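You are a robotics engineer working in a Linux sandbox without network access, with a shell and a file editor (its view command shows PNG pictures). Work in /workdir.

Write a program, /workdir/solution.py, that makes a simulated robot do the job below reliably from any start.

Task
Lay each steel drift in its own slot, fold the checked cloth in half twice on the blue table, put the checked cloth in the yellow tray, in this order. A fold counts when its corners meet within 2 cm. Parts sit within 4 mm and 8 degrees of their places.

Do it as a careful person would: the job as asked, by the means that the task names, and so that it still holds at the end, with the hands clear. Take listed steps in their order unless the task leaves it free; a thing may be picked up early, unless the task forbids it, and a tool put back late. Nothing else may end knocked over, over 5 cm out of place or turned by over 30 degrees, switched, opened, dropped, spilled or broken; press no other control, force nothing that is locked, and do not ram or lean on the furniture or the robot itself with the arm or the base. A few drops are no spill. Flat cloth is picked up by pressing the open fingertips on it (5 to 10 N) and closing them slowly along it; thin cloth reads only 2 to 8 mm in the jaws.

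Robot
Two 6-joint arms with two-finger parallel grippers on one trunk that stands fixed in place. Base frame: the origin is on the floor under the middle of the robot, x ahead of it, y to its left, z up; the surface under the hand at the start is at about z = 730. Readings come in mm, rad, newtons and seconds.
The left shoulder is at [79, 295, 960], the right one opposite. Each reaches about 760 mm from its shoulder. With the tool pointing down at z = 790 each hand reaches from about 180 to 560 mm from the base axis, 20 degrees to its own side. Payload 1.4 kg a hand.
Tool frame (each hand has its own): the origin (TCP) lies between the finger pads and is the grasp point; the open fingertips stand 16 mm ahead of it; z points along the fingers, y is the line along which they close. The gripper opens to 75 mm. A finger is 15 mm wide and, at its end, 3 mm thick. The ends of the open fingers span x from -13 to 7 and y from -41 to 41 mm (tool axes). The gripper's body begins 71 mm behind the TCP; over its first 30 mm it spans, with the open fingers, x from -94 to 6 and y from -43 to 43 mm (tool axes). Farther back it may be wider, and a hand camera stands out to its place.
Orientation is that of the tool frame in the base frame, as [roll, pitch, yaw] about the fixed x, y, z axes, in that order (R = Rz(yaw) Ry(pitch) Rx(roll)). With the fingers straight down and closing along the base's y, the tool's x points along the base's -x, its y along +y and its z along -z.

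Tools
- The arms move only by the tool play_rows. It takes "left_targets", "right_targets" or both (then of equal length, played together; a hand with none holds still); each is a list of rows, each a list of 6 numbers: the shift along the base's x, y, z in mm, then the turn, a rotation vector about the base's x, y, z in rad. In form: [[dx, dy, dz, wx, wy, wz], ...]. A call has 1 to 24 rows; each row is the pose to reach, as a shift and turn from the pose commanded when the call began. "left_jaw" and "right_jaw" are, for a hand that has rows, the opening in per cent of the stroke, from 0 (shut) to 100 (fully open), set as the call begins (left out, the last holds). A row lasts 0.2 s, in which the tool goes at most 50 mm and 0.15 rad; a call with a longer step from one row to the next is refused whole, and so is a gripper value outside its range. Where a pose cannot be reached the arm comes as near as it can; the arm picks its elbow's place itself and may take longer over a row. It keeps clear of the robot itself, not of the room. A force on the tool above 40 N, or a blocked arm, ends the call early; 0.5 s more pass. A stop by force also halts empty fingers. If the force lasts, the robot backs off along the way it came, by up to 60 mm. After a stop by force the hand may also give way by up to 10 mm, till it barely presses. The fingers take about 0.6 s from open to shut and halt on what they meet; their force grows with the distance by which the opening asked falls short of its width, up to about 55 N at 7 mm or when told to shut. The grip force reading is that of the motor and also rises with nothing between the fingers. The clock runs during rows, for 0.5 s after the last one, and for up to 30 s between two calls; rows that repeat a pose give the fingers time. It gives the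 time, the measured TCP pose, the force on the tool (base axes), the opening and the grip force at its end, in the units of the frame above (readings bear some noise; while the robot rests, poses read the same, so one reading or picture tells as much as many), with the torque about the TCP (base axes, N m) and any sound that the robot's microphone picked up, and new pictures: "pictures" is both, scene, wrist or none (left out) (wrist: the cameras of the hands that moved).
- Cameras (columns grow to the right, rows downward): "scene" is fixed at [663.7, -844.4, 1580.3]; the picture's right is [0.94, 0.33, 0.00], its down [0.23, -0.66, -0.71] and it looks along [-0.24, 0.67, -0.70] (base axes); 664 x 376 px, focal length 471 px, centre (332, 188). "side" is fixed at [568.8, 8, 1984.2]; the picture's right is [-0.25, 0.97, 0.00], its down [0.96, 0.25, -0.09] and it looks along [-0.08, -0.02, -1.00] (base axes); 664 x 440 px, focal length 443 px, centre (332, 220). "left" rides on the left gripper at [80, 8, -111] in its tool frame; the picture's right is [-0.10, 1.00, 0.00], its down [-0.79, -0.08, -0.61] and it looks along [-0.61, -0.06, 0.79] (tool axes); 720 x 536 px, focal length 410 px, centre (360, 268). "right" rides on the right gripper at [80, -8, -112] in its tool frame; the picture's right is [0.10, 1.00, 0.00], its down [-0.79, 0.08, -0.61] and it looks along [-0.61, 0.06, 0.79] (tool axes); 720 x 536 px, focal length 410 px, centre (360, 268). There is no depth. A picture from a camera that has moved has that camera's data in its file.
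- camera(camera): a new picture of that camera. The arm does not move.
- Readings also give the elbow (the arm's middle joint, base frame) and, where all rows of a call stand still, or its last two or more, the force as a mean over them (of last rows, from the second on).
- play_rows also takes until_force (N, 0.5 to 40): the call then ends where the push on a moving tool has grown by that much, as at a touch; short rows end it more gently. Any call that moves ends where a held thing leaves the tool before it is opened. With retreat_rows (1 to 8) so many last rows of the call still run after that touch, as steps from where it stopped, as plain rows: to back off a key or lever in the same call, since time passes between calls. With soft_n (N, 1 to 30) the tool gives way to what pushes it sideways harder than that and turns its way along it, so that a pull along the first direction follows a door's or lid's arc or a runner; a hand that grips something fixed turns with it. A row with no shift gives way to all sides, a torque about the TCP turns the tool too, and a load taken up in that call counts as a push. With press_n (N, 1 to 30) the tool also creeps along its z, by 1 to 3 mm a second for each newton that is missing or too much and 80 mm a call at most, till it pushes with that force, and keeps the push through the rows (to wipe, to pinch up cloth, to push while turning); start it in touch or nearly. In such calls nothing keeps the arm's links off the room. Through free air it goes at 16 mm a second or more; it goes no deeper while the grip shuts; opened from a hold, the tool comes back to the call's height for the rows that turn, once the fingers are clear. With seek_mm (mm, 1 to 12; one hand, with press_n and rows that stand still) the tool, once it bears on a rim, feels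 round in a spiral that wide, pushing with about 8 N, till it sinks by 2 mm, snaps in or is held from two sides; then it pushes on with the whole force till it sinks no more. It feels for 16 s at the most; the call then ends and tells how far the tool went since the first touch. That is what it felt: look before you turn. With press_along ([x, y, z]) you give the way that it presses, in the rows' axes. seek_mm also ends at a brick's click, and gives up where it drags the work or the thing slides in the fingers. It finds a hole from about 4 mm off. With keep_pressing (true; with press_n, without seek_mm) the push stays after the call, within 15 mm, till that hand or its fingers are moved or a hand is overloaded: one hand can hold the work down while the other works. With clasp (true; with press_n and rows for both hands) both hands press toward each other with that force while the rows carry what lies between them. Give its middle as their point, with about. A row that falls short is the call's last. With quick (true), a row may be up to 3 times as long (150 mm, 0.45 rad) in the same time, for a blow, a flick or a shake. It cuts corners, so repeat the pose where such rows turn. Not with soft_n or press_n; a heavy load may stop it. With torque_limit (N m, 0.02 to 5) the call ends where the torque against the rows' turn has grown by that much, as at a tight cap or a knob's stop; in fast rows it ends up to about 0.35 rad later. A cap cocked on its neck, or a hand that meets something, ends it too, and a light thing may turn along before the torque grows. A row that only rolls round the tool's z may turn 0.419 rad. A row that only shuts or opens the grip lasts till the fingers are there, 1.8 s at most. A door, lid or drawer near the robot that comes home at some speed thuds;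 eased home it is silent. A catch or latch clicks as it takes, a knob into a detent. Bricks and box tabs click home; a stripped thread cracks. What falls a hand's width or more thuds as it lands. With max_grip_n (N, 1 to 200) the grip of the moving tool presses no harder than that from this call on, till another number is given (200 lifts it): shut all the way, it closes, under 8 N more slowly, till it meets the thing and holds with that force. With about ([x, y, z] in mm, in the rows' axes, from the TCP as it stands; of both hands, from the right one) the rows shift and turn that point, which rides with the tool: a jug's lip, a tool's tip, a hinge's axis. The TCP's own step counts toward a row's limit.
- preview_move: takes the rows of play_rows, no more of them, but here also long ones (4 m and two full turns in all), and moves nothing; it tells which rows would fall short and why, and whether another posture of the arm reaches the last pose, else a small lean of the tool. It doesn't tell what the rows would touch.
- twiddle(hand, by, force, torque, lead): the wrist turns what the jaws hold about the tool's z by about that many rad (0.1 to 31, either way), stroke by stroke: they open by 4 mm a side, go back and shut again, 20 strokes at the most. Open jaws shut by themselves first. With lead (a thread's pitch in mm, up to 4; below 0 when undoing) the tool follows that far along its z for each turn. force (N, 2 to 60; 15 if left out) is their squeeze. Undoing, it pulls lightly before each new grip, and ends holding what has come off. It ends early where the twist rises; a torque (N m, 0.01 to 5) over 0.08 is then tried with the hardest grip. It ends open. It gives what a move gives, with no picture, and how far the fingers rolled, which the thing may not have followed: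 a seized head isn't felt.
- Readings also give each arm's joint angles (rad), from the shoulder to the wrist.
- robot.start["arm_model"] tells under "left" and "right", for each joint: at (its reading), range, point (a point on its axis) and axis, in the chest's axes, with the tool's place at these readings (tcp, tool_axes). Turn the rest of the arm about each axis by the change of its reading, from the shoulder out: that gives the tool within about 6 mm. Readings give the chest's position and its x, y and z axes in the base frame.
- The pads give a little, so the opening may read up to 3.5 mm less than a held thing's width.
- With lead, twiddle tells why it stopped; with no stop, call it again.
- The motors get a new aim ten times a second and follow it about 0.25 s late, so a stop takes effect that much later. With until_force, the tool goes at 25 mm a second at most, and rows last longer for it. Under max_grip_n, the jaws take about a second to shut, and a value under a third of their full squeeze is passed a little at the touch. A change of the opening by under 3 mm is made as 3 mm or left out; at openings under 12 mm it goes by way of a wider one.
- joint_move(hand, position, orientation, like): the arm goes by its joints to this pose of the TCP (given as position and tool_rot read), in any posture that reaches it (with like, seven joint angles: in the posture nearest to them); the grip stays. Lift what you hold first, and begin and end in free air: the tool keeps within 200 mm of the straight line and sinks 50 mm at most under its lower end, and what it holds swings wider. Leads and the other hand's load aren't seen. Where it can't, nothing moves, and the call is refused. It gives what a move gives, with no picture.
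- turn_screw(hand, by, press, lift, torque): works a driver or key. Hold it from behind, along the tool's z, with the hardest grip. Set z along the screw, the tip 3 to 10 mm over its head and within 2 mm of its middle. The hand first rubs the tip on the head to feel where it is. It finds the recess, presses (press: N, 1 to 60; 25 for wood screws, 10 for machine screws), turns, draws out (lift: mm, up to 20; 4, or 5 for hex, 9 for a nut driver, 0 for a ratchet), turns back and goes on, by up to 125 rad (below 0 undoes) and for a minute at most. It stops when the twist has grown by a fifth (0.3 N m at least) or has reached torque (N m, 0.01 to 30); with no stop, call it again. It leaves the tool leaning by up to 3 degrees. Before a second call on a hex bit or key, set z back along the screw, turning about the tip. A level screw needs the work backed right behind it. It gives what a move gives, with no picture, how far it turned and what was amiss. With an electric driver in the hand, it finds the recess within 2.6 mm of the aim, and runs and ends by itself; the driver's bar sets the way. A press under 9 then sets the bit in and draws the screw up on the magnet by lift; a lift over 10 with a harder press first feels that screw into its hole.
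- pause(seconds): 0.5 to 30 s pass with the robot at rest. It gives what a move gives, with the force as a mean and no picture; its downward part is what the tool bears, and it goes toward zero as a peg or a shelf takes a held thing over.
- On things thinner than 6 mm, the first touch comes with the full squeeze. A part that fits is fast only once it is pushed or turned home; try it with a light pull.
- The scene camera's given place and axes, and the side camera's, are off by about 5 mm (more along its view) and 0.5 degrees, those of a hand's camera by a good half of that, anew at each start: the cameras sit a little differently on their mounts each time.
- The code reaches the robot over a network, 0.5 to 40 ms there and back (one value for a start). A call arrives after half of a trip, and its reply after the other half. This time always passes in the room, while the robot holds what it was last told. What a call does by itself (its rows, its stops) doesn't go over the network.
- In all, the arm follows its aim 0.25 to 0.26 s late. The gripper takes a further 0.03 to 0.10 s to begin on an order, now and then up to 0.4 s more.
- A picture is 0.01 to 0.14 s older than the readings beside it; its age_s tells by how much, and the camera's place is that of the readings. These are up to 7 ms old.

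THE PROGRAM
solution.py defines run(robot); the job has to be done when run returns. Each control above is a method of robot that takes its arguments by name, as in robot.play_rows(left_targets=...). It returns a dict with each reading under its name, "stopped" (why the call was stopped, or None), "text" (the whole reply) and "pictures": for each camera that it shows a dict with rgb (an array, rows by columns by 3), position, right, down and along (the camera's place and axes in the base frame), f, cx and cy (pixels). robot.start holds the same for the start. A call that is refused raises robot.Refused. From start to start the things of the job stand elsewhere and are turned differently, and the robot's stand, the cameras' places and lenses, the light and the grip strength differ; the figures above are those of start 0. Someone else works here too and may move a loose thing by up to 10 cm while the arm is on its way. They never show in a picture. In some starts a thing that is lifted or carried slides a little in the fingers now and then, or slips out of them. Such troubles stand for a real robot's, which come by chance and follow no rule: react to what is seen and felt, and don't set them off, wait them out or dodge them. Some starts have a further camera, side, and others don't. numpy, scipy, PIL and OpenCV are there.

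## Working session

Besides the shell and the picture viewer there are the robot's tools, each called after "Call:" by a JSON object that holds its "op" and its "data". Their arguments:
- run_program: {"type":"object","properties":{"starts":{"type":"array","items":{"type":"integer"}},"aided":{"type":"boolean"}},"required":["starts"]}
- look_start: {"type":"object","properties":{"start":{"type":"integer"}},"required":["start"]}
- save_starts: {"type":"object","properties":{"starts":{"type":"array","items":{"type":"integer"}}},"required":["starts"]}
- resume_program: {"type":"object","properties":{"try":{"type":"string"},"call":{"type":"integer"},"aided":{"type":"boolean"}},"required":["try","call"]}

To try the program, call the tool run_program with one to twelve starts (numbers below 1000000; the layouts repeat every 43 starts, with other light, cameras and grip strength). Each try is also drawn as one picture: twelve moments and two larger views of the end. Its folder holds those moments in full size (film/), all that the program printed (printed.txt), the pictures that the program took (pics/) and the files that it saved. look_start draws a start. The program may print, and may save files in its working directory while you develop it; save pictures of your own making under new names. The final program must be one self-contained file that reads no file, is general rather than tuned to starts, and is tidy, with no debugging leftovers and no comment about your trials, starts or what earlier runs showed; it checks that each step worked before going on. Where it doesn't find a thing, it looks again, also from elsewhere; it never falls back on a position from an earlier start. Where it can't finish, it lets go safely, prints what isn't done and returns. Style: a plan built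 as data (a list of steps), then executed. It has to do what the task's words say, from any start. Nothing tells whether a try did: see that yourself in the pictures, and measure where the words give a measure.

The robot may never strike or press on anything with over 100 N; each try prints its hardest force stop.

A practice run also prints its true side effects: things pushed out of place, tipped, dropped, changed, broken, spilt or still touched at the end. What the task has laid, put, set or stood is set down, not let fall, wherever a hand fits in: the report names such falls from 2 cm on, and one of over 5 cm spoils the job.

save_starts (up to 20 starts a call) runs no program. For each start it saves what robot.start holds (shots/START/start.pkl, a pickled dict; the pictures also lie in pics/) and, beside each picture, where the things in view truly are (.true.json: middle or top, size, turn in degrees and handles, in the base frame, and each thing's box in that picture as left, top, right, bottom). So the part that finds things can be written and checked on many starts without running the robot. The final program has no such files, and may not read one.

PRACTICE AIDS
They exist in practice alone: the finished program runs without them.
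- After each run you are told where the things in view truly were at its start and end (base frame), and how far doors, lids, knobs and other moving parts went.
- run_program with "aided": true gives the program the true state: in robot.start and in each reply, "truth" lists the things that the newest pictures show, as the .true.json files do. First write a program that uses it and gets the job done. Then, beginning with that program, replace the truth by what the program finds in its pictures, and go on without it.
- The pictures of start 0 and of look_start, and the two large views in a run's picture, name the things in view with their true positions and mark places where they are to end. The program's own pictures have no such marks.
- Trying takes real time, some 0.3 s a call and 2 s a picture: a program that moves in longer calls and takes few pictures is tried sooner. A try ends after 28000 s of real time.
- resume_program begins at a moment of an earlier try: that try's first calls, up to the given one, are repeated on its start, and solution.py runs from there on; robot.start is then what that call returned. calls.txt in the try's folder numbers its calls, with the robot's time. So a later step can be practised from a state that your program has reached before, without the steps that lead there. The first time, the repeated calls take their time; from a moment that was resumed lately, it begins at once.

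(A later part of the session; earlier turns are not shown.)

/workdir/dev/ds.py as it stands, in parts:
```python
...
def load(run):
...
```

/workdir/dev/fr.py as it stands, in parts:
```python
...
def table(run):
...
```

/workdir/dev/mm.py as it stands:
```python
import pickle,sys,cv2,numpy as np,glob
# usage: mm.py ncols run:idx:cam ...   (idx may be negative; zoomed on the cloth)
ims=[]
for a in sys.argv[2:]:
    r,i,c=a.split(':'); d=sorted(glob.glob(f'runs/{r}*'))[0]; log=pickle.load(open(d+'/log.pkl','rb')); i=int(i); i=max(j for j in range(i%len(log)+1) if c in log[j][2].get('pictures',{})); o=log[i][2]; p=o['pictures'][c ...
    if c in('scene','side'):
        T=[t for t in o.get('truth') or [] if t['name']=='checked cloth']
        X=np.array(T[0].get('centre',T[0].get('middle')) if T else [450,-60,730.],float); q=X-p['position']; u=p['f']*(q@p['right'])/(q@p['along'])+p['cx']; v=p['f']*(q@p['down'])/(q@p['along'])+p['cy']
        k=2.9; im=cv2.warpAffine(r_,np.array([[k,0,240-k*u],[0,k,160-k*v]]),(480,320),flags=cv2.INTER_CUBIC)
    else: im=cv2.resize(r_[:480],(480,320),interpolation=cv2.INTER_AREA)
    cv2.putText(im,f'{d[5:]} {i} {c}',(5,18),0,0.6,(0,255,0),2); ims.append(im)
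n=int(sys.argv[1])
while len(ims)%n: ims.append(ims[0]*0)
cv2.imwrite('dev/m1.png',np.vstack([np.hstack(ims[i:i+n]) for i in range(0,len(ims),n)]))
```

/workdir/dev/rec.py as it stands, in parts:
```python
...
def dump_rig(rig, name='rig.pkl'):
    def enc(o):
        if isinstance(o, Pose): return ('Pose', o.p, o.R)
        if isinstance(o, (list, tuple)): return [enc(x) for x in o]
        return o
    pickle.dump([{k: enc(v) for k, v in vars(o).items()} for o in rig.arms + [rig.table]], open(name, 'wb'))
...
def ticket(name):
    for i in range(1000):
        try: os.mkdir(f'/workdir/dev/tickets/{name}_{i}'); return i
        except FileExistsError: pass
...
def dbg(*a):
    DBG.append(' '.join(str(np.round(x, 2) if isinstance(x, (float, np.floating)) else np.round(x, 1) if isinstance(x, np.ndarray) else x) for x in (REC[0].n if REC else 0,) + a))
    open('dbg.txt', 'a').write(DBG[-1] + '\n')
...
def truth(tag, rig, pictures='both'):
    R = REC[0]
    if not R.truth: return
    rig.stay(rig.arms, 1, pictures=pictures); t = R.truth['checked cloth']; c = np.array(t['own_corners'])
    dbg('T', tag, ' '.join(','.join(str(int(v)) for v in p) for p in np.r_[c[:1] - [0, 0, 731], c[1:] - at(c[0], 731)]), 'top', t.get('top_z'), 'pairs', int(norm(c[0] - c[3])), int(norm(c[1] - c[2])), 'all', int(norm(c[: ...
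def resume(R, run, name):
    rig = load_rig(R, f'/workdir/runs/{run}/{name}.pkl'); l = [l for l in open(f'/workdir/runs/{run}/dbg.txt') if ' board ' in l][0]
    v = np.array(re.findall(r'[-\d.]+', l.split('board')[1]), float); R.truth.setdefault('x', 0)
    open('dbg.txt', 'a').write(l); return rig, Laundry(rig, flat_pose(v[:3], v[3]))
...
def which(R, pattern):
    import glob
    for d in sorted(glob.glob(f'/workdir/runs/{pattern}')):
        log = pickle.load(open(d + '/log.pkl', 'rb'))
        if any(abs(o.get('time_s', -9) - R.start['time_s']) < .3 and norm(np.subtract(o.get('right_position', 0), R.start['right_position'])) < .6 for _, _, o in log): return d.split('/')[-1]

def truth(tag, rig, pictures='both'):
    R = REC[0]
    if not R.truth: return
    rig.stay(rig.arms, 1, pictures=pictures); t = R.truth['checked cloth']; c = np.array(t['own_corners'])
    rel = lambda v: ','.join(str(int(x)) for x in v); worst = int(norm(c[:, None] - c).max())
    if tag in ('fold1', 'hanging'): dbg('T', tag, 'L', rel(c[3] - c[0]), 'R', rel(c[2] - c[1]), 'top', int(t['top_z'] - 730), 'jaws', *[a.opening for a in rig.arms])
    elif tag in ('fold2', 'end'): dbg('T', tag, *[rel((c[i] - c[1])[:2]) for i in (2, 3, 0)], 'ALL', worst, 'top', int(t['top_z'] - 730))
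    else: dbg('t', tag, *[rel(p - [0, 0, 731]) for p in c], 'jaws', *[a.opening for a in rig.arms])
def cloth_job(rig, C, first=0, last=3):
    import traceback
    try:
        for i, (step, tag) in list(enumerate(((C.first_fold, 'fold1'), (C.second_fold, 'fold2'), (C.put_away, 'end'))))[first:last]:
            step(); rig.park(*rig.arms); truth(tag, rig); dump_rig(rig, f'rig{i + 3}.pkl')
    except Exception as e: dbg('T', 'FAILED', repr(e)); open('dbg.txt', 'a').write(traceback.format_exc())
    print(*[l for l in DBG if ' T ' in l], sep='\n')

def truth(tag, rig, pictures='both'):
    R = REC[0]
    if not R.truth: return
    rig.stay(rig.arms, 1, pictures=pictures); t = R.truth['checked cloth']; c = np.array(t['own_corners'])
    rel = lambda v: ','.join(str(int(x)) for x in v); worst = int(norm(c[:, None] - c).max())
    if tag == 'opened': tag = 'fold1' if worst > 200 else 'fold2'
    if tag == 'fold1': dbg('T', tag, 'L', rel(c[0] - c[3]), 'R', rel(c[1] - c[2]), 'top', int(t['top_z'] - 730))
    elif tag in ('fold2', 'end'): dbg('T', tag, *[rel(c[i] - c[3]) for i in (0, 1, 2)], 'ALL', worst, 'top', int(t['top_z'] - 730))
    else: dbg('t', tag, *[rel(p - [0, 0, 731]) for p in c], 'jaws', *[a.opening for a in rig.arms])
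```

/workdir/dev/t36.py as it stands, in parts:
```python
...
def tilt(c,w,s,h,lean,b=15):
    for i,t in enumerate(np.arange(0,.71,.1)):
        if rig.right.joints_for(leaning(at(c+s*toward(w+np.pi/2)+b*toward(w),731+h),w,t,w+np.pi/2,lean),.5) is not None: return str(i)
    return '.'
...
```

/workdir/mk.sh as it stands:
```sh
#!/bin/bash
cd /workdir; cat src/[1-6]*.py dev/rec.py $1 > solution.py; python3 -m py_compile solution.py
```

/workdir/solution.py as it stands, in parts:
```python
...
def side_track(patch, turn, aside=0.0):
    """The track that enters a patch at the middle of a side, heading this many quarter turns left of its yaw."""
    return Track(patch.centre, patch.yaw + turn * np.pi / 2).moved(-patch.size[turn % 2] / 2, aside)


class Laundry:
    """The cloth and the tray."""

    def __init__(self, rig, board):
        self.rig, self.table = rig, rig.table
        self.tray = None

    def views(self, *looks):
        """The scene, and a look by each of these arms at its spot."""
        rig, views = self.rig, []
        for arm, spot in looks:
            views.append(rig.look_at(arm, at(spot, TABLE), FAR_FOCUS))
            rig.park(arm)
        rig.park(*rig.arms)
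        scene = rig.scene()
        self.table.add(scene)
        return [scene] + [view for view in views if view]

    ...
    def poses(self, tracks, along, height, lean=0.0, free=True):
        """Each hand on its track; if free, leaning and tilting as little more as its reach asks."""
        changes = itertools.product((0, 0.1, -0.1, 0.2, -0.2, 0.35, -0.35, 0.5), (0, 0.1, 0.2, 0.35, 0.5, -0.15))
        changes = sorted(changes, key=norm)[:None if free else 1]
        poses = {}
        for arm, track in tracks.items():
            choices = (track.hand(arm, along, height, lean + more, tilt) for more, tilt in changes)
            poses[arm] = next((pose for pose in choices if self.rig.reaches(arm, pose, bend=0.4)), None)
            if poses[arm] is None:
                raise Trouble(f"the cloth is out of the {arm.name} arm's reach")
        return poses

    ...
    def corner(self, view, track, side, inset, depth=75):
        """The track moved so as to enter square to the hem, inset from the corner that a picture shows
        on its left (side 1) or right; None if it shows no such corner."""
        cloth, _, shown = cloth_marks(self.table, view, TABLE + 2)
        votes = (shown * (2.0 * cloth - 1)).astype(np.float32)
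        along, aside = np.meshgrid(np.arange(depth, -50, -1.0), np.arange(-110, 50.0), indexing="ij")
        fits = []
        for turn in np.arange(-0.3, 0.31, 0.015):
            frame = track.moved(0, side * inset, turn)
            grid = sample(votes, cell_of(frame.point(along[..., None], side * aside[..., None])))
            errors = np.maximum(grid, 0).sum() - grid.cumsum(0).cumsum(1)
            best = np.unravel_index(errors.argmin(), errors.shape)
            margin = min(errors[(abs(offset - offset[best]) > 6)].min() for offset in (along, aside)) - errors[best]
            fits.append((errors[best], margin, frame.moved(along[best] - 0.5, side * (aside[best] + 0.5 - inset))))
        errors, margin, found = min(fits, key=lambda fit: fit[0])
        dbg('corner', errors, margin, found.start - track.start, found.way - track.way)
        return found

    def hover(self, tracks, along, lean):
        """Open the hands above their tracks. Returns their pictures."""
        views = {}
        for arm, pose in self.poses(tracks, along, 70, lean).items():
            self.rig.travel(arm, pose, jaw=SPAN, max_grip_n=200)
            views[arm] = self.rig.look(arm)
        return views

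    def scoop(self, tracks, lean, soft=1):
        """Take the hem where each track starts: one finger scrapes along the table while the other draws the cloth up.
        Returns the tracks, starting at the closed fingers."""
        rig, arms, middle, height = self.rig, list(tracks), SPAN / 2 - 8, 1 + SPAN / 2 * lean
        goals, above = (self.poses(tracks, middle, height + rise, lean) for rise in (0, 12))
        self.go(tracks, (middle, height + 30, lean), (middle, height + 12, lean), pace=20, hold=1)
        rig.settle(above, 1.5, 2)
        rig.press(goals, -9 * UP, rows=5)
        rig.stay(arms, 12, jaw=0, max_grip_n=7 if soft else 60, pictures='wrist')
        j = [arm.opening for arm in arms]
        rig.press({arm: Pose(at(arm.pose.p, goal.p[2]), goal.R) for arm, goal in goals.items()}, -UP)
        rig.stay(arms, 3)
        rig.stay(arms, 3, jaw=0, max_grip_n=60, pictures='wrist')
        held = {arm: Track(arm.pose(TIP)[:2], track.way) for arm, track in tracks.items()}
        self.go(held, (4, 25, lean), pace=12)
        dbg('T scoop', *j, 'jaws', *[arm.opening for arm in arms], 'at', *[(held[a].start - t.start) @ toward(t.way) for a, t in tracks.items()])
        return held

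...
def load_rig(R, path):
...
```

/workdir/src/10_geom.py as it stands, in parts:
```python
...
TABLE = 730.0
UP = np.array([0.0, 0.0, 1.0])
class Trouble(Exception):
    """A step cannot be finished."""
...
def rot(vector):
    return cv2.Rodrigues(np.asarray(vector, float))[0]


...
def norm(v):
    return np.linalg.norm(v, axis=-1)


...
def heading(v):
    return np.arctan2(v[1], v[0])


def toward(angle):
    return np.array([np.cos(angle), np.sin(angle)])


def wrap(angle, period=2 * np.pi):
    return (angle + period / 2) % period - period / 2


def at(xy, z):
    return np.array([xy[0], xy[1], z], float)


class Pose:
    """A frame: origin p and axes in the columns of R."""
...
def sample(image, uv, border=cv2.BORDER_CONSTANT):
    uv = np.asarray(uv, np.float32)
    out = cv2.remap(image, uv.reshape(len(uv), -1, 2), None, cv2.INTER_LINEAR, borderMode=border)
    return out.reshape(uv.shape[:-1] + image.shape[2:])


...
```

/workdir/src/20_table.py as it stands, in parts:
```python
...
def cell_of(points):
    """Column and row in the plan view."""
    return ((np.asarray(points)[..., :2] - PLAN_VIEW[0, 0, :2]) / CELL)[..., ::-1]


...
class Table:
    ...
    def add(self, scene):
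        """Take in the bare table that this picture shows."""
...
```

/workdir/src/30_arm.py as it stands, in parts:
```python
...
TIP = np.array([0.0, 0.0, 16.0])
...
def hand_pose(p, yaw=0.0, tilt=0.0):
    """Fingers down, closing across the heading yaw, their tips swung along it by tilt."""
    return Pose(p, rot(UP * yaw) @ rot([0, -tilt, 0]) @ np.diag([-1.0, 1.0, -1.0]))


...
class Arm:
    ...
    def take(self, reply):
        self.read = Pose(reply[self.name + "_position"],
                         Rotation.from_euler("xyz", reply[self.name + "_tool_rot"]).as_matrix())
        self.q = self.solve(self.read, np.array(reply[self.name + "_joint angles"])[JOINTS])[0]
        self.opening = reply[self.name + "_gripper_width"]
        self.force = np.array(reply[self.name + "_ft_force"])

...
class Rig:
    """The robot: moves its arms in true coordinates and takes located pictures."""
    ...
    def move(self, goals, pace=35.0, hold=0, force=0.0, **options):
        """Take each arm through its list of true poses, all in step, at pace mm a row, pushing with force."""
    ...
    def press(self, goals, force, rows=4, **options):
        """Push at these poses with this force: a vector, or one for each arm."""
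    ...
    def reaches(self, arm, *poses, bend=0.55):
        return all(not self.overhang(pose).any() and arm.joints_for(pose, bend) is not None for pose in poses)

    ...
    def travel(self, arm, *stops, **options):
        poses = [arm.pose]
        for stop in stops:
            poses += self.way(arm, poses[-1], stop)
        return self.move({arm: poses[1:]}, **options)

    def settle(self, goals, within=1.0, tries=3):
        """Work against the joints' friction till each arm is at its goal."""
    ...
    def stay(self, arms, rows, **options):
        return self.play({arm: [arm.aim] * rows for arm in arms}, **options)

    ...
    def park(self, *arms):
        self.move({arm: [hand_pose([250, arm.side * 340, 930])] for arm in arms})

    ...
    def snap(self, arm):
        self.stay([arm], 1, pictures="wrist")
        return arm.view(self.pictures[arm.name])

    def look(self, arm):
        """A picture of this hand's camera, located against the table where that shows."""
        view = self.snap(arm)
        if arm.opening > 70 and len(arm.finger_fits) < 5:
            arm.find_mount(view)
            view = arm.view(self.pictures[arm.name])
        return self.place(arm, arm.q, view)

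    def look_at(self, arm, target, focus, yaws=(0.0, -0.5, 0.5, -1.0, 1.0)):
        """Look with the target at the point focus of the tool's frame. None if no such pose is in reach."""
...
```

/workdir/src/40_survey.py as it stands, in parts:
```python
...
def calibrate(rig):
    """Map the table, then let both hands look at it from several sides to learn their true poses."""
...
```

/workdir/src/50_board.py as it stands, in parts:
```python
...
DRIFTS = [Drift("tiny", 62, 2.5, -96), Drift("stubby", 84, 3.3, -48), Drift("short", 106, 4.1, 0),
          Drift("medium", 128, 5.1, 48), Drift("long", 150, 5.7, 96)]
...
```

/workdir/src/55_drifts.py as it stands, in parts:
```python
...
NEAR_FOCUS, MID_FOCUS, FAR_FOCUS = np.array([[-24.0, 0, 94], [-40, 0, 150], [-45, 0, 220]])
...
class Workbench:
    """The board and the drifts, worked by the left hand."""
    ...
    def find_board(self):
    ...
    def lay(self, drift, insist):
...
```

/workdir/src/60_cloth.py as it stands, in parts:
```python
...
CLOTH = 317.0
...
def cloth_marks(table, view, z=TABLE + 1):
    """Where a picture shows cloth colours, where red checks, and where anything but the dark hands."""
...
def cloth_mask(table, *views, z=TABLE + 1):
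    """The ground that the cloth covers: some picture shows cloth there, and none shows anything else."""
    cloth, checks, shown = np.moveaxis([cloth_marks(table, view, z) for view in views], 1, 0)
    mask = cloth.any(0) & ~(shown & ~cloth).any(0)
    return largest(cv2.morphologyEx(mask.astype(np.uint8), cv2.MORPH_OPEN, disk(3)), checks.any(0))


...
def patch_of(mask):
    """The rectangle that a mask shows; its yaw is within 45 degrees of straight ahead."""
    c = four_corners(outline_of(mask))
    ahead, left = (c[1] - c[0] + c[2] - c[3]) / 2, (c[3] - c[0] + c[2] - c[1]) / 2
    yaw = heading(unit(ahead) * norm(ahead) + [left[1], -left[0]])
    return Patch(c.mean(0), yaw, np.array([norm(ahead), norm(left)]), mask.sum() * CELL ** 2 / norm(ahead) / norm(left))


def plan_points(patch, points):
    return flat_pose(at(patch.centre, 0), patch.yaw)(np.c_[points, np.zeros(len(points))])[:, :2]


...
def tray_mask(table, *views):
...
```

View /workdir/dev/m1.png

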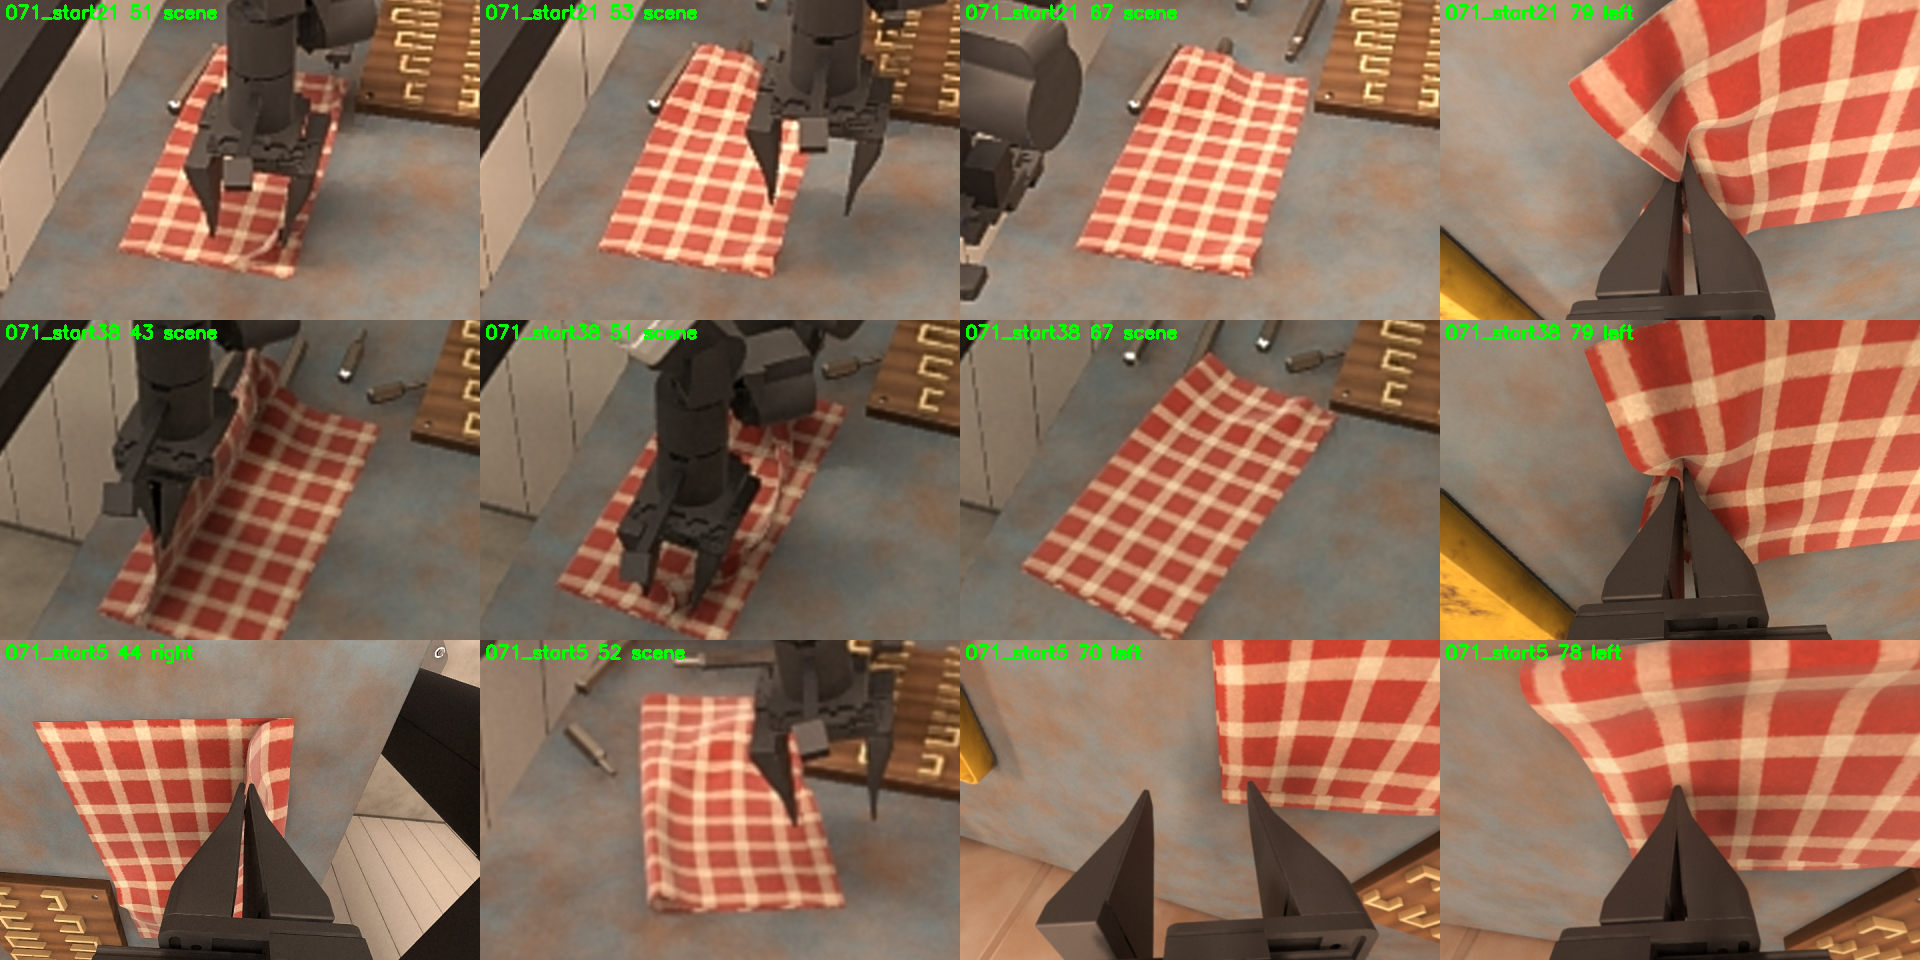

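```bash
cd /workdir; cat > src/65_fold.py <<'E'


# ---------------------------------------------------------------- folding

X = dict(h1=14, W1=44, low=8, s1=34, tilt=0.47, lean2=0.06, F2=10, soft2=1, drag=3.0, turn=1.3, crimp=1)
INSET, SPAN = 22.0, 52.0
HANG = CLOTH - 34
SPREAD = [(-32, HANG + 20), (33, HANG - 14), (90, HANG - 84), (155, 125), (135, 108), (110, 88)]


class Track(namedtuple("Track", "start way tilt", defaults=[0.0])):
    """A line on the table, along which the fingers close; they are swung across it by tilt."""

    def point(self, along, aside=0.0):
        return self.start + along * toward(self.way) + aside * toward(self.way + np.pi / 2)

    def moved(self, along, aside=0.0, turn=0.0):
        return Track(self.point(along, aside), self.way + turn, self.tilt)

    def hand(self, arm, along, height, lean=0.0, swing=0.0, level=False):
        """The pose with the fingertips over this point, swung along the track by lean and away from the shoulder
        by swing; if level, only across the track."""
        yaw = wrap(self.way + np.pi / 2 + 0.6 * arm.side, np.pi) - 0.6 * arm.side
        tip = at(self.point(along), TABLE + height + 6 * np.sin(self.tilt))
        away = yaw if level else heading(tip - arm.points[0])
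        R = (rot(at(toward(away - np.pi / 2), 0) * swing) @ rot(at(toward(self.way - np.pi / 2), 0) * lean)
             @ hand_pose(UP, yaw, self.tilt).R)
        return Pose(tip - R @ TIP, R)


def side_track(patch, turn, aside=0.0, tilt=0.0):
    """The track that enters a patch at the middle of a side, heading this many quarter turns left of its yaw."""
    return Track(patch.centre, patch.yaw + turn * np.pi / 2, tilt).moved(-patch.size[turn % 2] / 2, aside)


class Laundry:
    """The cloth and the tray."""

    def __init__(self, rig, board):
        self.rig, self.table = rig, rig.table
        self.tray = None

    def views(self, *looks):
        """The scene, and a look by each of these arms at its spot."""
        rig, views = self.rig, []
        for arm, spot in looks:
            views.append(rig.look_at(arm, at(spot, TABLE), FAR_FOCUS))
            rig.park(arm)
        rig.park(*rig.arms)
        scene = rig.scene()
        self.table.add(scene)
        return [scene] + [view for view in views if view]

    def find(self, close=True):
        rough = patch_of(cloth_mask(self.table, *self.views()))
        if not close:
            dbg('cloth', *rough)
            return rough
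        spots = plan_points(rough, [[0, 0.4 * rough.size[1]], [0, -0.4 * rough.size[1]]])
        cloth = patch_of(cloth_mask(self.table, *self.views(*zip(self.rig.arms, spots))))
        dbg('cloth', *rough, '|', *cloth)
        return cloth

    def find_tray(self):
        rough = patch_of(tray_mask(self.table, *self.views()))
        self.tray = patch_of(tray_mask(self.table, *self.views((self.rig.right, rough.centre))))
        dbg('tray', *rough, '|', *self.tray)

    def poses(self, tracks, along, height, lean=0.0, level=False):
        """Each hand on its track, swung as little as its reach asks."""
        poses = {}
        for arm, track in tracks.items():
            choices = (track.hand(arm, along, height, lean, swing, level) for swing in sorted(np.arange(-6, 17) / 20, key=abs))
            poses[arm] = next((pose for pose in choices if self.rig.reaches(arm, pose, bend=0.4)), None)
            if poses[arm] is None:
                raise Trouble(f"the cloth is out of the {arm.name} arm's reach")
        return poses

    def go(self, tracks, *rows, pace=15, **options):
        stops = [self.poses(tracks, *row) for row in rows]
        return self.rig.move({arm: [stop[arm] for stop in stops] for arm in tracks}, pace=pace, **options)

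    def corner(self, view, track, side, inset, depth=75):
        """The track moved so as to enter square to the hem, inset from the corner that a picture shows
        on its left (side 1) or right; None if it shows no such corner."""
        cloth, _, shown = cloth_marks(self.table, view, TABLE + 2)
        votes = (shown * (2.0 * cloth - 1)).astype(np.float32)
        along, aside = np.meshgrid(np.arange(depth, -50, -1.0), np.arange(-110, 50.0), indexing="ij")
        fits = []
        for turn in np.arange(-0.3, 0.31, 0.015):
            frame = track.moved(0, side * inset, turn)
            grid = sample(votes, cell_of(frame.point(along[..., None], side * aside[..., None])))
            errors = np.maximum(grid, 0).sum() - grid.cumsum(0).cumsum(1)
            best = np.unravel_index(errors.argmin(), errors.shape)
            margin = min(errors[(abs(offset - offset[best]) > 6)].min() for offset in (along, aside)) - errors[best]
            fits.append((errors[best], margin, frame.moved(along[best] - 0.5, side * (aside[best] + 0.5 - inset))))
        errors, margin, found = min(fits, key=lambda fit: fit[0])
        dbg('corner', errors, margin, found.start - track.start, found.way - track.way)
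        return found

    def hover(self, tracks, along, lean, opening=SPAN):
        """Open the hands above their tracks."""
        rig = self.rig
        for arm, pose in self.poses(tracks, along, 70, lean, True).items():
            rig.travel(arm, pose, jaw=opening, max_grip_n=200)

    def scoop(self, tracks, lean, force=9, soft=1):
        """Take the hem where each track starts: one finger scrapes along the table while the other draws the cloth up.
        Returns the tracks, starting at the closed fingers."""
        rig, arms, middle, height = self.rig, list(tracks), SPAN / 2 - 8, 1 + SPAN / 2 * lean
        goals, above = (self.poses(tracks, middle, height + rise, lean, True) for rise in (0, 12))
        self.go(tracks, (middle, height + 30, lean, True), (middle, height + 12, lean, True), pace=20, hold=1)
        rig.settle(above, 1.5, 2)
        rig.press(goals, -force * UP, rows=5, pictures='wrist')
        rig.stay(arms, 12, jaw=0, max_grip_n=7 if soft else 60, pictures='wrist')
        j = [arm.opening for arm in arms]
        rig.press({arm: Pose(at(arm.pose.p, goal.p[2]), goal.R) for arm, goal in goals.items()}, -UP)
        rig.stay(arms, 3)
        rig.stay(arms, 3, jaw=0, max_grip_n=60, pictures='wrist')
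        held = {arm: track._replace(start=arm.pose(TIP)[:2]) for arm, track in tracks.items()}
        self.go(held, (4, 25, lean), pace=12, pictures='wrist')
        dbg('T scoop', *j, 'jaws', *[arm.opening for arm in arms])
        dbg('at', *[(held[a].start - t.start) @ toward(t.way) for a, t in tracks.items()])
        return held

    def release(self, tracks, along, height, opening, tag):
        """Let go, then stroke forward over the hem so that it unrolls."""
        self.rig.settle(self.poses(tracks, along, height), 1.5, 2)
        truth('landed', self.rig)
        self.rig.stay(list(tracks), 5, jaw=opening)
        truth('opened', self.rig)
        self.go(tracks, (along - 5, X['low']), (-opening / 2 - 5, X['low']), (-opening / 2 - 5, 70), pace=12)

    def fold(self, edge, width, place, tag, *grip):
        rig = self.rig
        tracks = {arm: edge.moved(0, arm.side * (width / 2 - INSET)) for arm in rig.arms}
        self.hover(tracks, 0, grip[0])
        seen = {arm: self.corner(rig.look(arm), track, arm.side, INSET)._replace(way=track.way) for arm, track in tracks.items()}
        dbg('near', *[seen[a].start - tracks[a].start for a in rig.arms], norm(seen[rig.left].start - seen[rig.right].start))
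        held = self.scoop(seen, *grip)
        half = norm(held[rig.left].start - held[rig.right].start) / 2 + 2
        self.go(held, (25, 90), (35, 230), pace=20)
        hem = Track(np.array([max(self.table.near_corner[0] + 195, 445), place]), np.pi, edge.tilt)
        bed = {arm: hem.moved(0, -arm.side * half) for arm in rig.arms}
        self.go(bed, (SPREAD[0][0], HANG + 30), SPREAD[0], hold=5)
        truth('hang', rig)
        self.go(bed, *SPREAD[1:], hold=1)
        truth('spread', rig)
        seen = {arm: self.corner(rig.snap(arm), track, -arm.side, INSET, 60) for arm, track in bed.items()}
        dbg('bottom', *[seen[a].start - bed[a].start for a in rig.arms], norm(seen[rig.left].start - seen[rig.right].start), 2 * half)
        left, right = (seen[arm].start for arm in rig.arms)
        hem = Track((left + right) / 2, heading(left - right) + np.pi / 2, edge.tilt)
        bed = {arm: hem.moved(0, -arm.side * half) for arm in rig.arms}
        self.go(bed, (X['s1'] + 30, 55), (X['s1'] + 5, 25), (X['s1'], X['h1']), pace=12, hold=1)
        self.release(bed, X['s1'], X['h1'], X['W1'], tag)
        return hem

    def first_fold(self):
        rig = self.rig
        hem = self.fold(side_track(self.find(False), 0), CLOTH, 30, 'fold1', 0.02)
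        truth('fold1', rig)
        if X['crimp']:
            for aside in (130, 75):
                nose = {arm: hem.moved(CLOTH / 2 - 14, -arm.side * aside, np.pi / 2) for arm in rig.arms}
                self.go(nose, (0, 70), (0, 35), pace=25, jaw=40)
                rig.settle(self.poses(nose, 0, 30), 2, 1)
                self.go(nose, (0, 8), pace=8)
                rig.press(self.poses(nose, 0, 2), -4 * UP, rows=3, pictures='both')
                self.go(nose, (0, 30), (0, 50), pace=25)
            truth('fold1', rig)
        self.turn_strip(hem.moved(CLOTH / 4, 0, np.pi))

    def turn_strip(self, middle):
        """Slide the folded cloth round under the fingertips, till one of its ends faces the robot."""
        rig = self.rig
        goal = np.array([max(self.table.near_corner[0] + 195, 460), -20])
        steps = []
        for t in np.linspace(0, 1, 7):
            centre = middle.start + (goal - middle.start) * [np.sin(t * np.pi / 2), t ** 2]
            across = Track(centre, wrap(middle.way) * (1 - t) + X['turn'] * t)
            steps.append({rig.left: across._replace(tilt=0.3 * t).moved(0, 110 + 3 * t),
                          rig.right: across.moved(0, -110 - 3 * t, -np.pi / 2)})
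        self.go(steps[0], (0, 70), (0, 25), pace=25, jaw=0, max_grip_n=10)
        rig.settle(self.poses(steps[0], 0, 15), 2, 1)
        rig.press(self.poses(steps[0], 0, 3), -X['drag'] * UP)
        stops = [self.poses(step, 0, 3) for step in steps[1:]]
        rig.move({arm: [stop[arm] for stop in stops] for arm in rig.arms}, pace=10, hold=2, force=-X['drag'] * UP, pictures='both')
        here = {arm: track._replace(start=arm.pose(TIP)[:2]) for arm, track in steps[-1].items()}
        dbg('lag', *[here[a].start - steps[-1][a].start for a in rig.arms])
        rig.press(self.poses(here, 0, 3), -X['drag'] * UP)
        self.go(here, (0, 20), (0, 90), pace=15)

    def second_fold(self):
        strip = self.find(False)
        self.fold(side_track(strip, 0, 0, X['tilt']), strip.size[1], -20, 'fold2', X['lean2'], X['F2'], X['soft2'])

    def put_away(self):
        pass
E
cat > dev/e31.py <<'E'
VAR = [dict(soft2=1, crimp=1), dict(soft2=0, crimp=1), dict(soft2=1, crimp=0)]
def go(R):
    rig = Rig(R); calibrate(rig); dump_rig(rig); B = Workbench(rig); B.find_board(); dbg('board', B.board.p, B.board.yaw)
    try:
        for insist in (False, True):
            for d in DRIFTS[::-1]: B.lay(d, insist)
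    except Trouble as e: dbg('T', 'FAILED', e)
    rig.park(*rig.arms); dump_rig(rig, 'rig2.pkl'); dbg('done')
    k = ticket('t'); X.update(VAR[k % len(VAR)]); print('variant', k % len(VAR))
    cloth_job(rig, Laundry(rig, B.board), 0, 2)
E
cat > dev/e32.py <<'E'
def go(R):
    run = which(R, '070_start*'); rig, C = resume(R, run, 'rig2')
    for a in rig.arms: a.take(R.start); a.aim = a.read
    cloth_job(rig, C, 0, 2)
E
sed -i "s/    if tag == 'opened': tag = 'fold1' if worst > 200 else 'fold2'//" dev/rec.py
./mk.sh dev/e32.py; grep -h done runs/070_start*/dbg.txt; ls -d runs/070*; cat dev/t50.py | head -30
```

```text
163 done
205 done
145 done
215 done
164 done
165 done
runs/070_start10
runs/070_start21
runs/070_start26
runs/070_start38
runs/070_start5
runs/070_start9
import sys; exec(open('solution.py').read())
log = pickle.load(open('runs/068_start8/log.pkl', 'rb'))
class R: start = log[0][2]
rig = load_rig(R, 'runs/068_start8/rig2.pkl'); C = Laundry(rig, None); rig.table.far_corner[:] = 785, 435
def show(tr, rows):
    out = []
    for row in rows:
        try:
            p = C.poses(tr, *row); out.append('/'.join('%.2f,%.2f' % (v.R[0, 2], v.R[1, 2]) for v in p.values()))
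        except Trouble as e: out.append('X' + str(e)[24:28])
    print(*out)
for near in (205, 255, 305):
    bed = {a: Track(np.array([near + 35, 110 + a.side * 137]), 0.0) for a in rig.arms}
    show(bed, [(8, HANG + 25)] + SPREAD + [(105, 88, .2), (34, 16, .2), (19, 96, .2)])
    t = Track(np.array([near + 35 + 58, 110 + 158]), -np.pi / 2); show({rig.left: t}, [(0, 70, .09), (18, 3, .09)]); show({rig.left: t.moved(317, 0, np.pi)}, [(185, 115), (90, 80, .25), (25, 16, .25), (10, 96, .25)])
for x, y in ((225, -37), (262, -48), (443, -86), (415, -138), (428, 33)):
    show({a: Track(np.array([x - a.side * 16, y + a.side * 137]), 0.12) for a in rig.arms}, [(0, 70, .02), (18, 1, .02), (45, 200), (40, HANG + 25)])
```

```bash
cd /workdir; cat > dev/t53.py <<'E'
import sys; exec(open('solution.py').read())
log = pickle.load(open('runs/068_start8/log.pkl', 'rb'))
class R: start = log[0][2]
rig = load_rig(R, 'runs/068_start8/rig2.pkl'); C = Laundry(rig, None); rig.table.far_corner[:] = 785, 435
def show(tr, rows):
    out = []
    for row in rows:
        try:
            p = C.poses(tr, *row); out.append('/'.join('%d,%d' % (100*v.R[0, 2], 100*v.R[1, 2]) for v in p.values()))
        except Trouble as e: out.append('X' + str(e)[24:28])
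    print(*out)
for near in (205, 305):
  for half, y, tilt in ((139, 30, 0), (60, -20, .47)):
    hem = Track(np.array([max(near + 195, 445), y]), np.pi, tilt); bed = {a: hem.moved(0, -a.side * half) for a in rig.arms}
    show(bed, [(-32, HANG + 30)] + SPREAD + [(34, 14), (-27, 8), (-27, 70)])
  e = Track(np.array([max(near + 195, 460), -20]), -.27, .47).moved(-160)
  show({a: e.moved(0, a.side * 58) for a in rig.arms}, [(0, 70, .06, True), (18, 2, .06, True), (45, 90), (55, 230)])
  for t in (0, .5, 1):
    c0 = np.array([max(near + 195, 445) - 80, 30]); goal = np.array([max(near + 195, 460), -20]); across = Track(c0 + (goal - c0) * [np.sin(t * np.pi / 2), t ** 2], 1.3 * t)
    show({rig.left: across._replace(tilt=0.3 * t).moved(0, 110 + 3 * t), rig.right: across.moved(0, -110 - 3 * t, -np.pi / 2)}, [(0, 3), (0, 90)])
for x, y in ((244, -37), (262, -48), (443, -86), (415, -138), (428, 33)):
    show({a: Track(np.array([x - a.side * 16, y + a.side * 137]), 0.12) for a in rig.arms}, [(0, 70, .02, True), (18, 1, .02, True), (45, 90), (55, 230)])
E
python3 dev/t53.py
```

```text
32,-10/26,12 32,-10/26,12 14,-5/8,4 0,0/0,0 0,0/0,0 0,0/0,0 0,0/0,0 0,0/0,0 0,0/0,0 0,0/0,0
18,-56/11,51 18,-56/7,49 0,-45/0,45 0,-45/0,45 0,-45/0,45 0,-45/0,45 0,-45/0,45 0,-45/0,45 0,-45/0,45 0,-45/0,45
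-6,-45/17,42 -6,-45/17,42 -12,-43/12,43 -12,-43/12,43
0,0/0,0 0,0/0,0
9,-11/0,0 9,-11/4,2
28,-7/17,8 28,-7/22,10
41,-11/36,14 41,-11/36,14 23,-7/17,8 0,0/0,0 0,0/0,0 0,0/0,0 0,0/0,0 0,0/0,0 0,0/0,0 0,0/0,0
28,-61/19,54 25,-59/19,54 10,-52/0,45 0,-45/0,45 0,-45/0,45 0,-45/0,45 0,-45/0,45 0,-45/0,45 0,-45/0,45 0,-45/0,45
-6,-45/17,42 -6,-45/17,42 -12,-43/12,43 -12,-43/12,43
0,0/0,0 0,0/0,0
9,-11/13,6 9,-11/17,8
28,-7/31,14 28,-7/35,16
Xleft 1,0/1,0 0,0/0,0 0,0/0,0
1,0/1,0 1,0/1,0 0,0/0,0 0,0/0,0
1,0/1,0 1,0/1,0 4,-2/0,0 25,-14/4,0
1,0/1,0 1,0/1,0 3,-3/0,0 23,-17/0,0
1,0/1,0 1,0/1,0 0,0/0,0 14,-4/13,6
```

Call:
{"op": "resume_program", "data": {"try": "070_start9", "call": 165, "aided": true}}

```text
start 9: the program ran to its end; ended at 472 s after 88 calls; force stops 1, the hardest at 40 N; side effects: none; picture: runs/072_start9/film.png
truly, at the start (base frame, mm): long drift middle [384.0, 300.0, 738.0], turned -101.0 degrees; medium drift middle [305.0, 194.0, 738.0], turned -117.0 degrees; short drift middle [472.0, 433.0, 738.0], turned -145.0 degrees; stubby drift middle [292.0, 394.0, 738.0], turned -49.0 degrees; tiny drift middle [446.0, 224.0, 738.0], turned -64.0 degrees; checked cloth middle [485.0, -35.0, 731.0], its own corners [[312.0, 103.0, 731.0], [350.0, -210.0, 731.0], [662.0, -173.0, 731.0], [625.0, 141.0, 731.0]], 100% lying open; blue table top [545.0, 35.0, 730.0], turned -90.0 degrees; yellow tray top [568.0, -346.0, 734.0], turned -90.0 degrees
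truly, at the end (base frame, mm): long drift middle [579.0, 386.0, 754.0], turned 0.0 degrees; medium drift middle [579.0, 337.0, 754.0], turned 0.0 degrees; short drift middle [580.0, 290.0, 754.0], turned -179.0 degrees; stubby drift middle [579.0, 242.0, 754.0], turned 0.0 degrees; tiny drift middle [579.0, 194.0, 754.0], turned 0.0 degrees; checked cloth middle [376.0, -7.0, 741.0], its own corners [[314.0, 135.0, 731.0], [399.0, -64.0, 731.0], [401.0, -156.0, 731.0], [300.0, 129.0, 731.0]], 33% lying open; blue table top [545.0, 35.0, 730.0], turned -90.0 degrees; yellow tray top [568.0, -346.0, 734.0], turned -90.0 degrees; yellow tray middle [568.0, -346.0, 745.0], turned -90.0 degrees
  STOP 38 stopped in row 2 (left hand): the arm was blocked (arm near the other arm); the commanded pose is now the measured one
  REACH 41
  REACH 42
  REACH 48
  STOP 63 stopped in row 4 (left hand): the force on the tool passed its limit at 40 N (the readings are from after the stop); the commanded pose is now the measured one
  REACH 79
  REACH 80
  REACH 81
  REACH 82
15 T scoop 2.9 2.5 jaws 2.2 2.5
31 T fold1 L -2,-5,2 R -1,5,2 top 9
43 T fold1 L -2,-5,2 R -1,5,2 top 9
53 T fold1 L 3,-3,2 R -5,1,2 top 9
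68 T scoop 2.9 12.0 jaws 2.2 2.0
88 T fold2 14,6,0 99,-193,0 101,-285,0 ALL 303 top 42
```

```bash
cd /workdir; cut -c1-130 runs/072_start9/dbg.txt | tail -32; python3 - <<'E'
import pickle
log=pickle.load(open('/workdir/runs/072_start9/log.pkl','rb'))
for i in (38,41,48,63,79): print(i, log[i][2]['text'][:330].replace('\n',' '))
E
python3 dev/mm.py 4 072_start9:31:scene 072_start9:49:scene 072_start9:53:scene 072_start9:61:left 072_start9:61:right 072_start9:65:left 072_start9:65:right 072_start9:68:left 072_start9:68:right 072_start9:72:scene 072_start9:75:scene 072_start9:88:scene
```

```text
26 board [589.3 285.5 746. ] -0.01
2 cloth [489.5 -33.7] 0.11 [317.1 309.7] 1.01
5 corner 698.5 396.14 [ 4.1 -3.2] -0.03
6 corner 54.47 402.61 [4.  1.2] 0.06
6 near [ 4.1 -3.2] [4.  1.2] 268.59
15 T scoop 2.9 2.5 jaws 2.2 2.5
15 at 21.02 19.28
18 t hang 479,180,300 484,-120,310 477,-128,23 492,185,25 jaws 2.2 2.5
21 t spread 335,176,83 341,-121,95 447,-128,0 430,190,0 jaws 2.2 2.5
22 corner 51.96 218.7 [-23.6   2.4] 0.05
23 corner 28.28 291.82 [-11.6   3. ] 0.05
23 bottom [-23.6   2.4] [-11.6   3. ] 272.57 272.89
27 t landed 393,179,13 410,-123,19 452,-130,0 440,188,0 jaws 2.2 2.5
29 t opened 395,167,37 429,-112,36 451,-131,0 441,188,0 jaws 44.1 44.0
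31 T fold1 L -2,-5,2 R -1,5,2 top 9
43 T fold1 L -2,-5,2 R -1,5,2 top 9
49 lag [-0.4  0.1] [-1.7  0.6]
53 T fold1 L 3,-3,2 R -5,1,2 top 9
55 cloth [471.4   1.4] 1.08 [160.1 317.2] 1.01
58 corner 49.17 352.54 [4.1 0.2] -0.01
59 corner 31.75 430.8 [1.  3.1] 0.02
59 near [4.1 0.2] [1.  3.1] 269.15
68 T scoop 2.9 12.0 jaws 2.2 2.0
68 at 19.65 14.09
71 t hang 498,95,195 519,-96,198 529,-94,150 482,101,157 jaws 2.2 2.0
74 t spread 322,93,0 318,-100,6 382,-125,0 320,100,0 jaws 2.2 2.0
75 corner 1.0 7.0 [-95.7 -86. ] -0.3
76 corner 1.0 7.0 [-18.  121.2] -0.3
76 bottom [-95.7 -86. ] [-18.  121.2] 96.4 264.28
83 t landed 261,71,0 387,-93,0 443,-156,0 249,66,0 jaws 2.2 2.0
85 t opened 261,71,0 386,-89,0 438,-157,0 249,66,0 jaws 44.4 44.4
88 T fold2 14,6,0 99,-193,0 101,-285,0 ALL 303 top 42
38 time_s: 375.3 left_position: [285.6, 114.3, 777.6] left_tool_rot: [3.085, -0.08, -3.051] left_ft_force: [0.6, -0.6, -0.8] left_wrist_torque: [0.02, 0.02, 0.03] left_gripper_width: 40.0 left_finger_force: 0.2 left_joint angles: [0.59, 0.565, 0.0, 1.983, 0.691, 1.564, 0.677] left_elbow: [193.9, 210.0, 1182.9] right_position: [288.
41 time_s: 379.1 left_position: [287.6, 114.3, 766.0] left_tool_rot: [3.08, -0.066, -3.055] left_ft_force: [0.1, 1.5, -1.1] left_wrist_torque: [-0.01, -0.01, 0.0] left_gripper_width: 40.0 left_finger_force: 0.0 left_joint angles: [0.593, 0.595, 0.0, 1.991, 0.646, 1.576, 0.679] left_elbow: [198.9, 206.1, 1179.0] left hand out of rea
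48 time_s: 394.8 left_position: [345.5, 21.2, 746.3] left_tool_rot: [3.108, 0.239, 2.888] left_ft_force: [0.5, 0.0, 0.9] left_wrist_torque: [-0.02, 0.0, -0.04] left_gripper_width: 0.0 left_finger_force: 29.4 left_joint angles: [0.782, 0.742, 0.0, 1.773, 0.435, 1.719, 0.518] left_elbow: [201.0, 159.7, 1154.0] right_position: [562.0,
63 time_s: 420.7 left_position: [311.7, 28.2, 743.8] left_tool_rot: [3.056, 0.37, 2.648] left_ft_force: [-0.5, 0.4, 0.6] left_wrist_torque: [-0.05, 0.0, -0.03] left_gripper_width: 52.2 left_finger_force: 0.0 left_joint angles: [0.88, 0.609, 0.0, 2.066, 0.152, 1.787, 0.367] left_elbow: [169.0, 168.0, 1177.1] right_position: [546.1, 
79 time_s: 458.6 left_position: [269.3, 54.8, 767.5] left_tool_rot: [3.105, 0.211, 2.52] left_ft_force: [1.8, -2.0, 5.5] left_wrist_torque: [0.57, 0.72, 0.04] left_gripper_width: 2.2 left_finger_force: 52.1 left_joint angles: [0.876, 0.483, 0.0, 2.135, 0.33, 1.658, 0.25] left_elbow: [150.9, 191.2, 1193.9] left hand out of reach, ap
```

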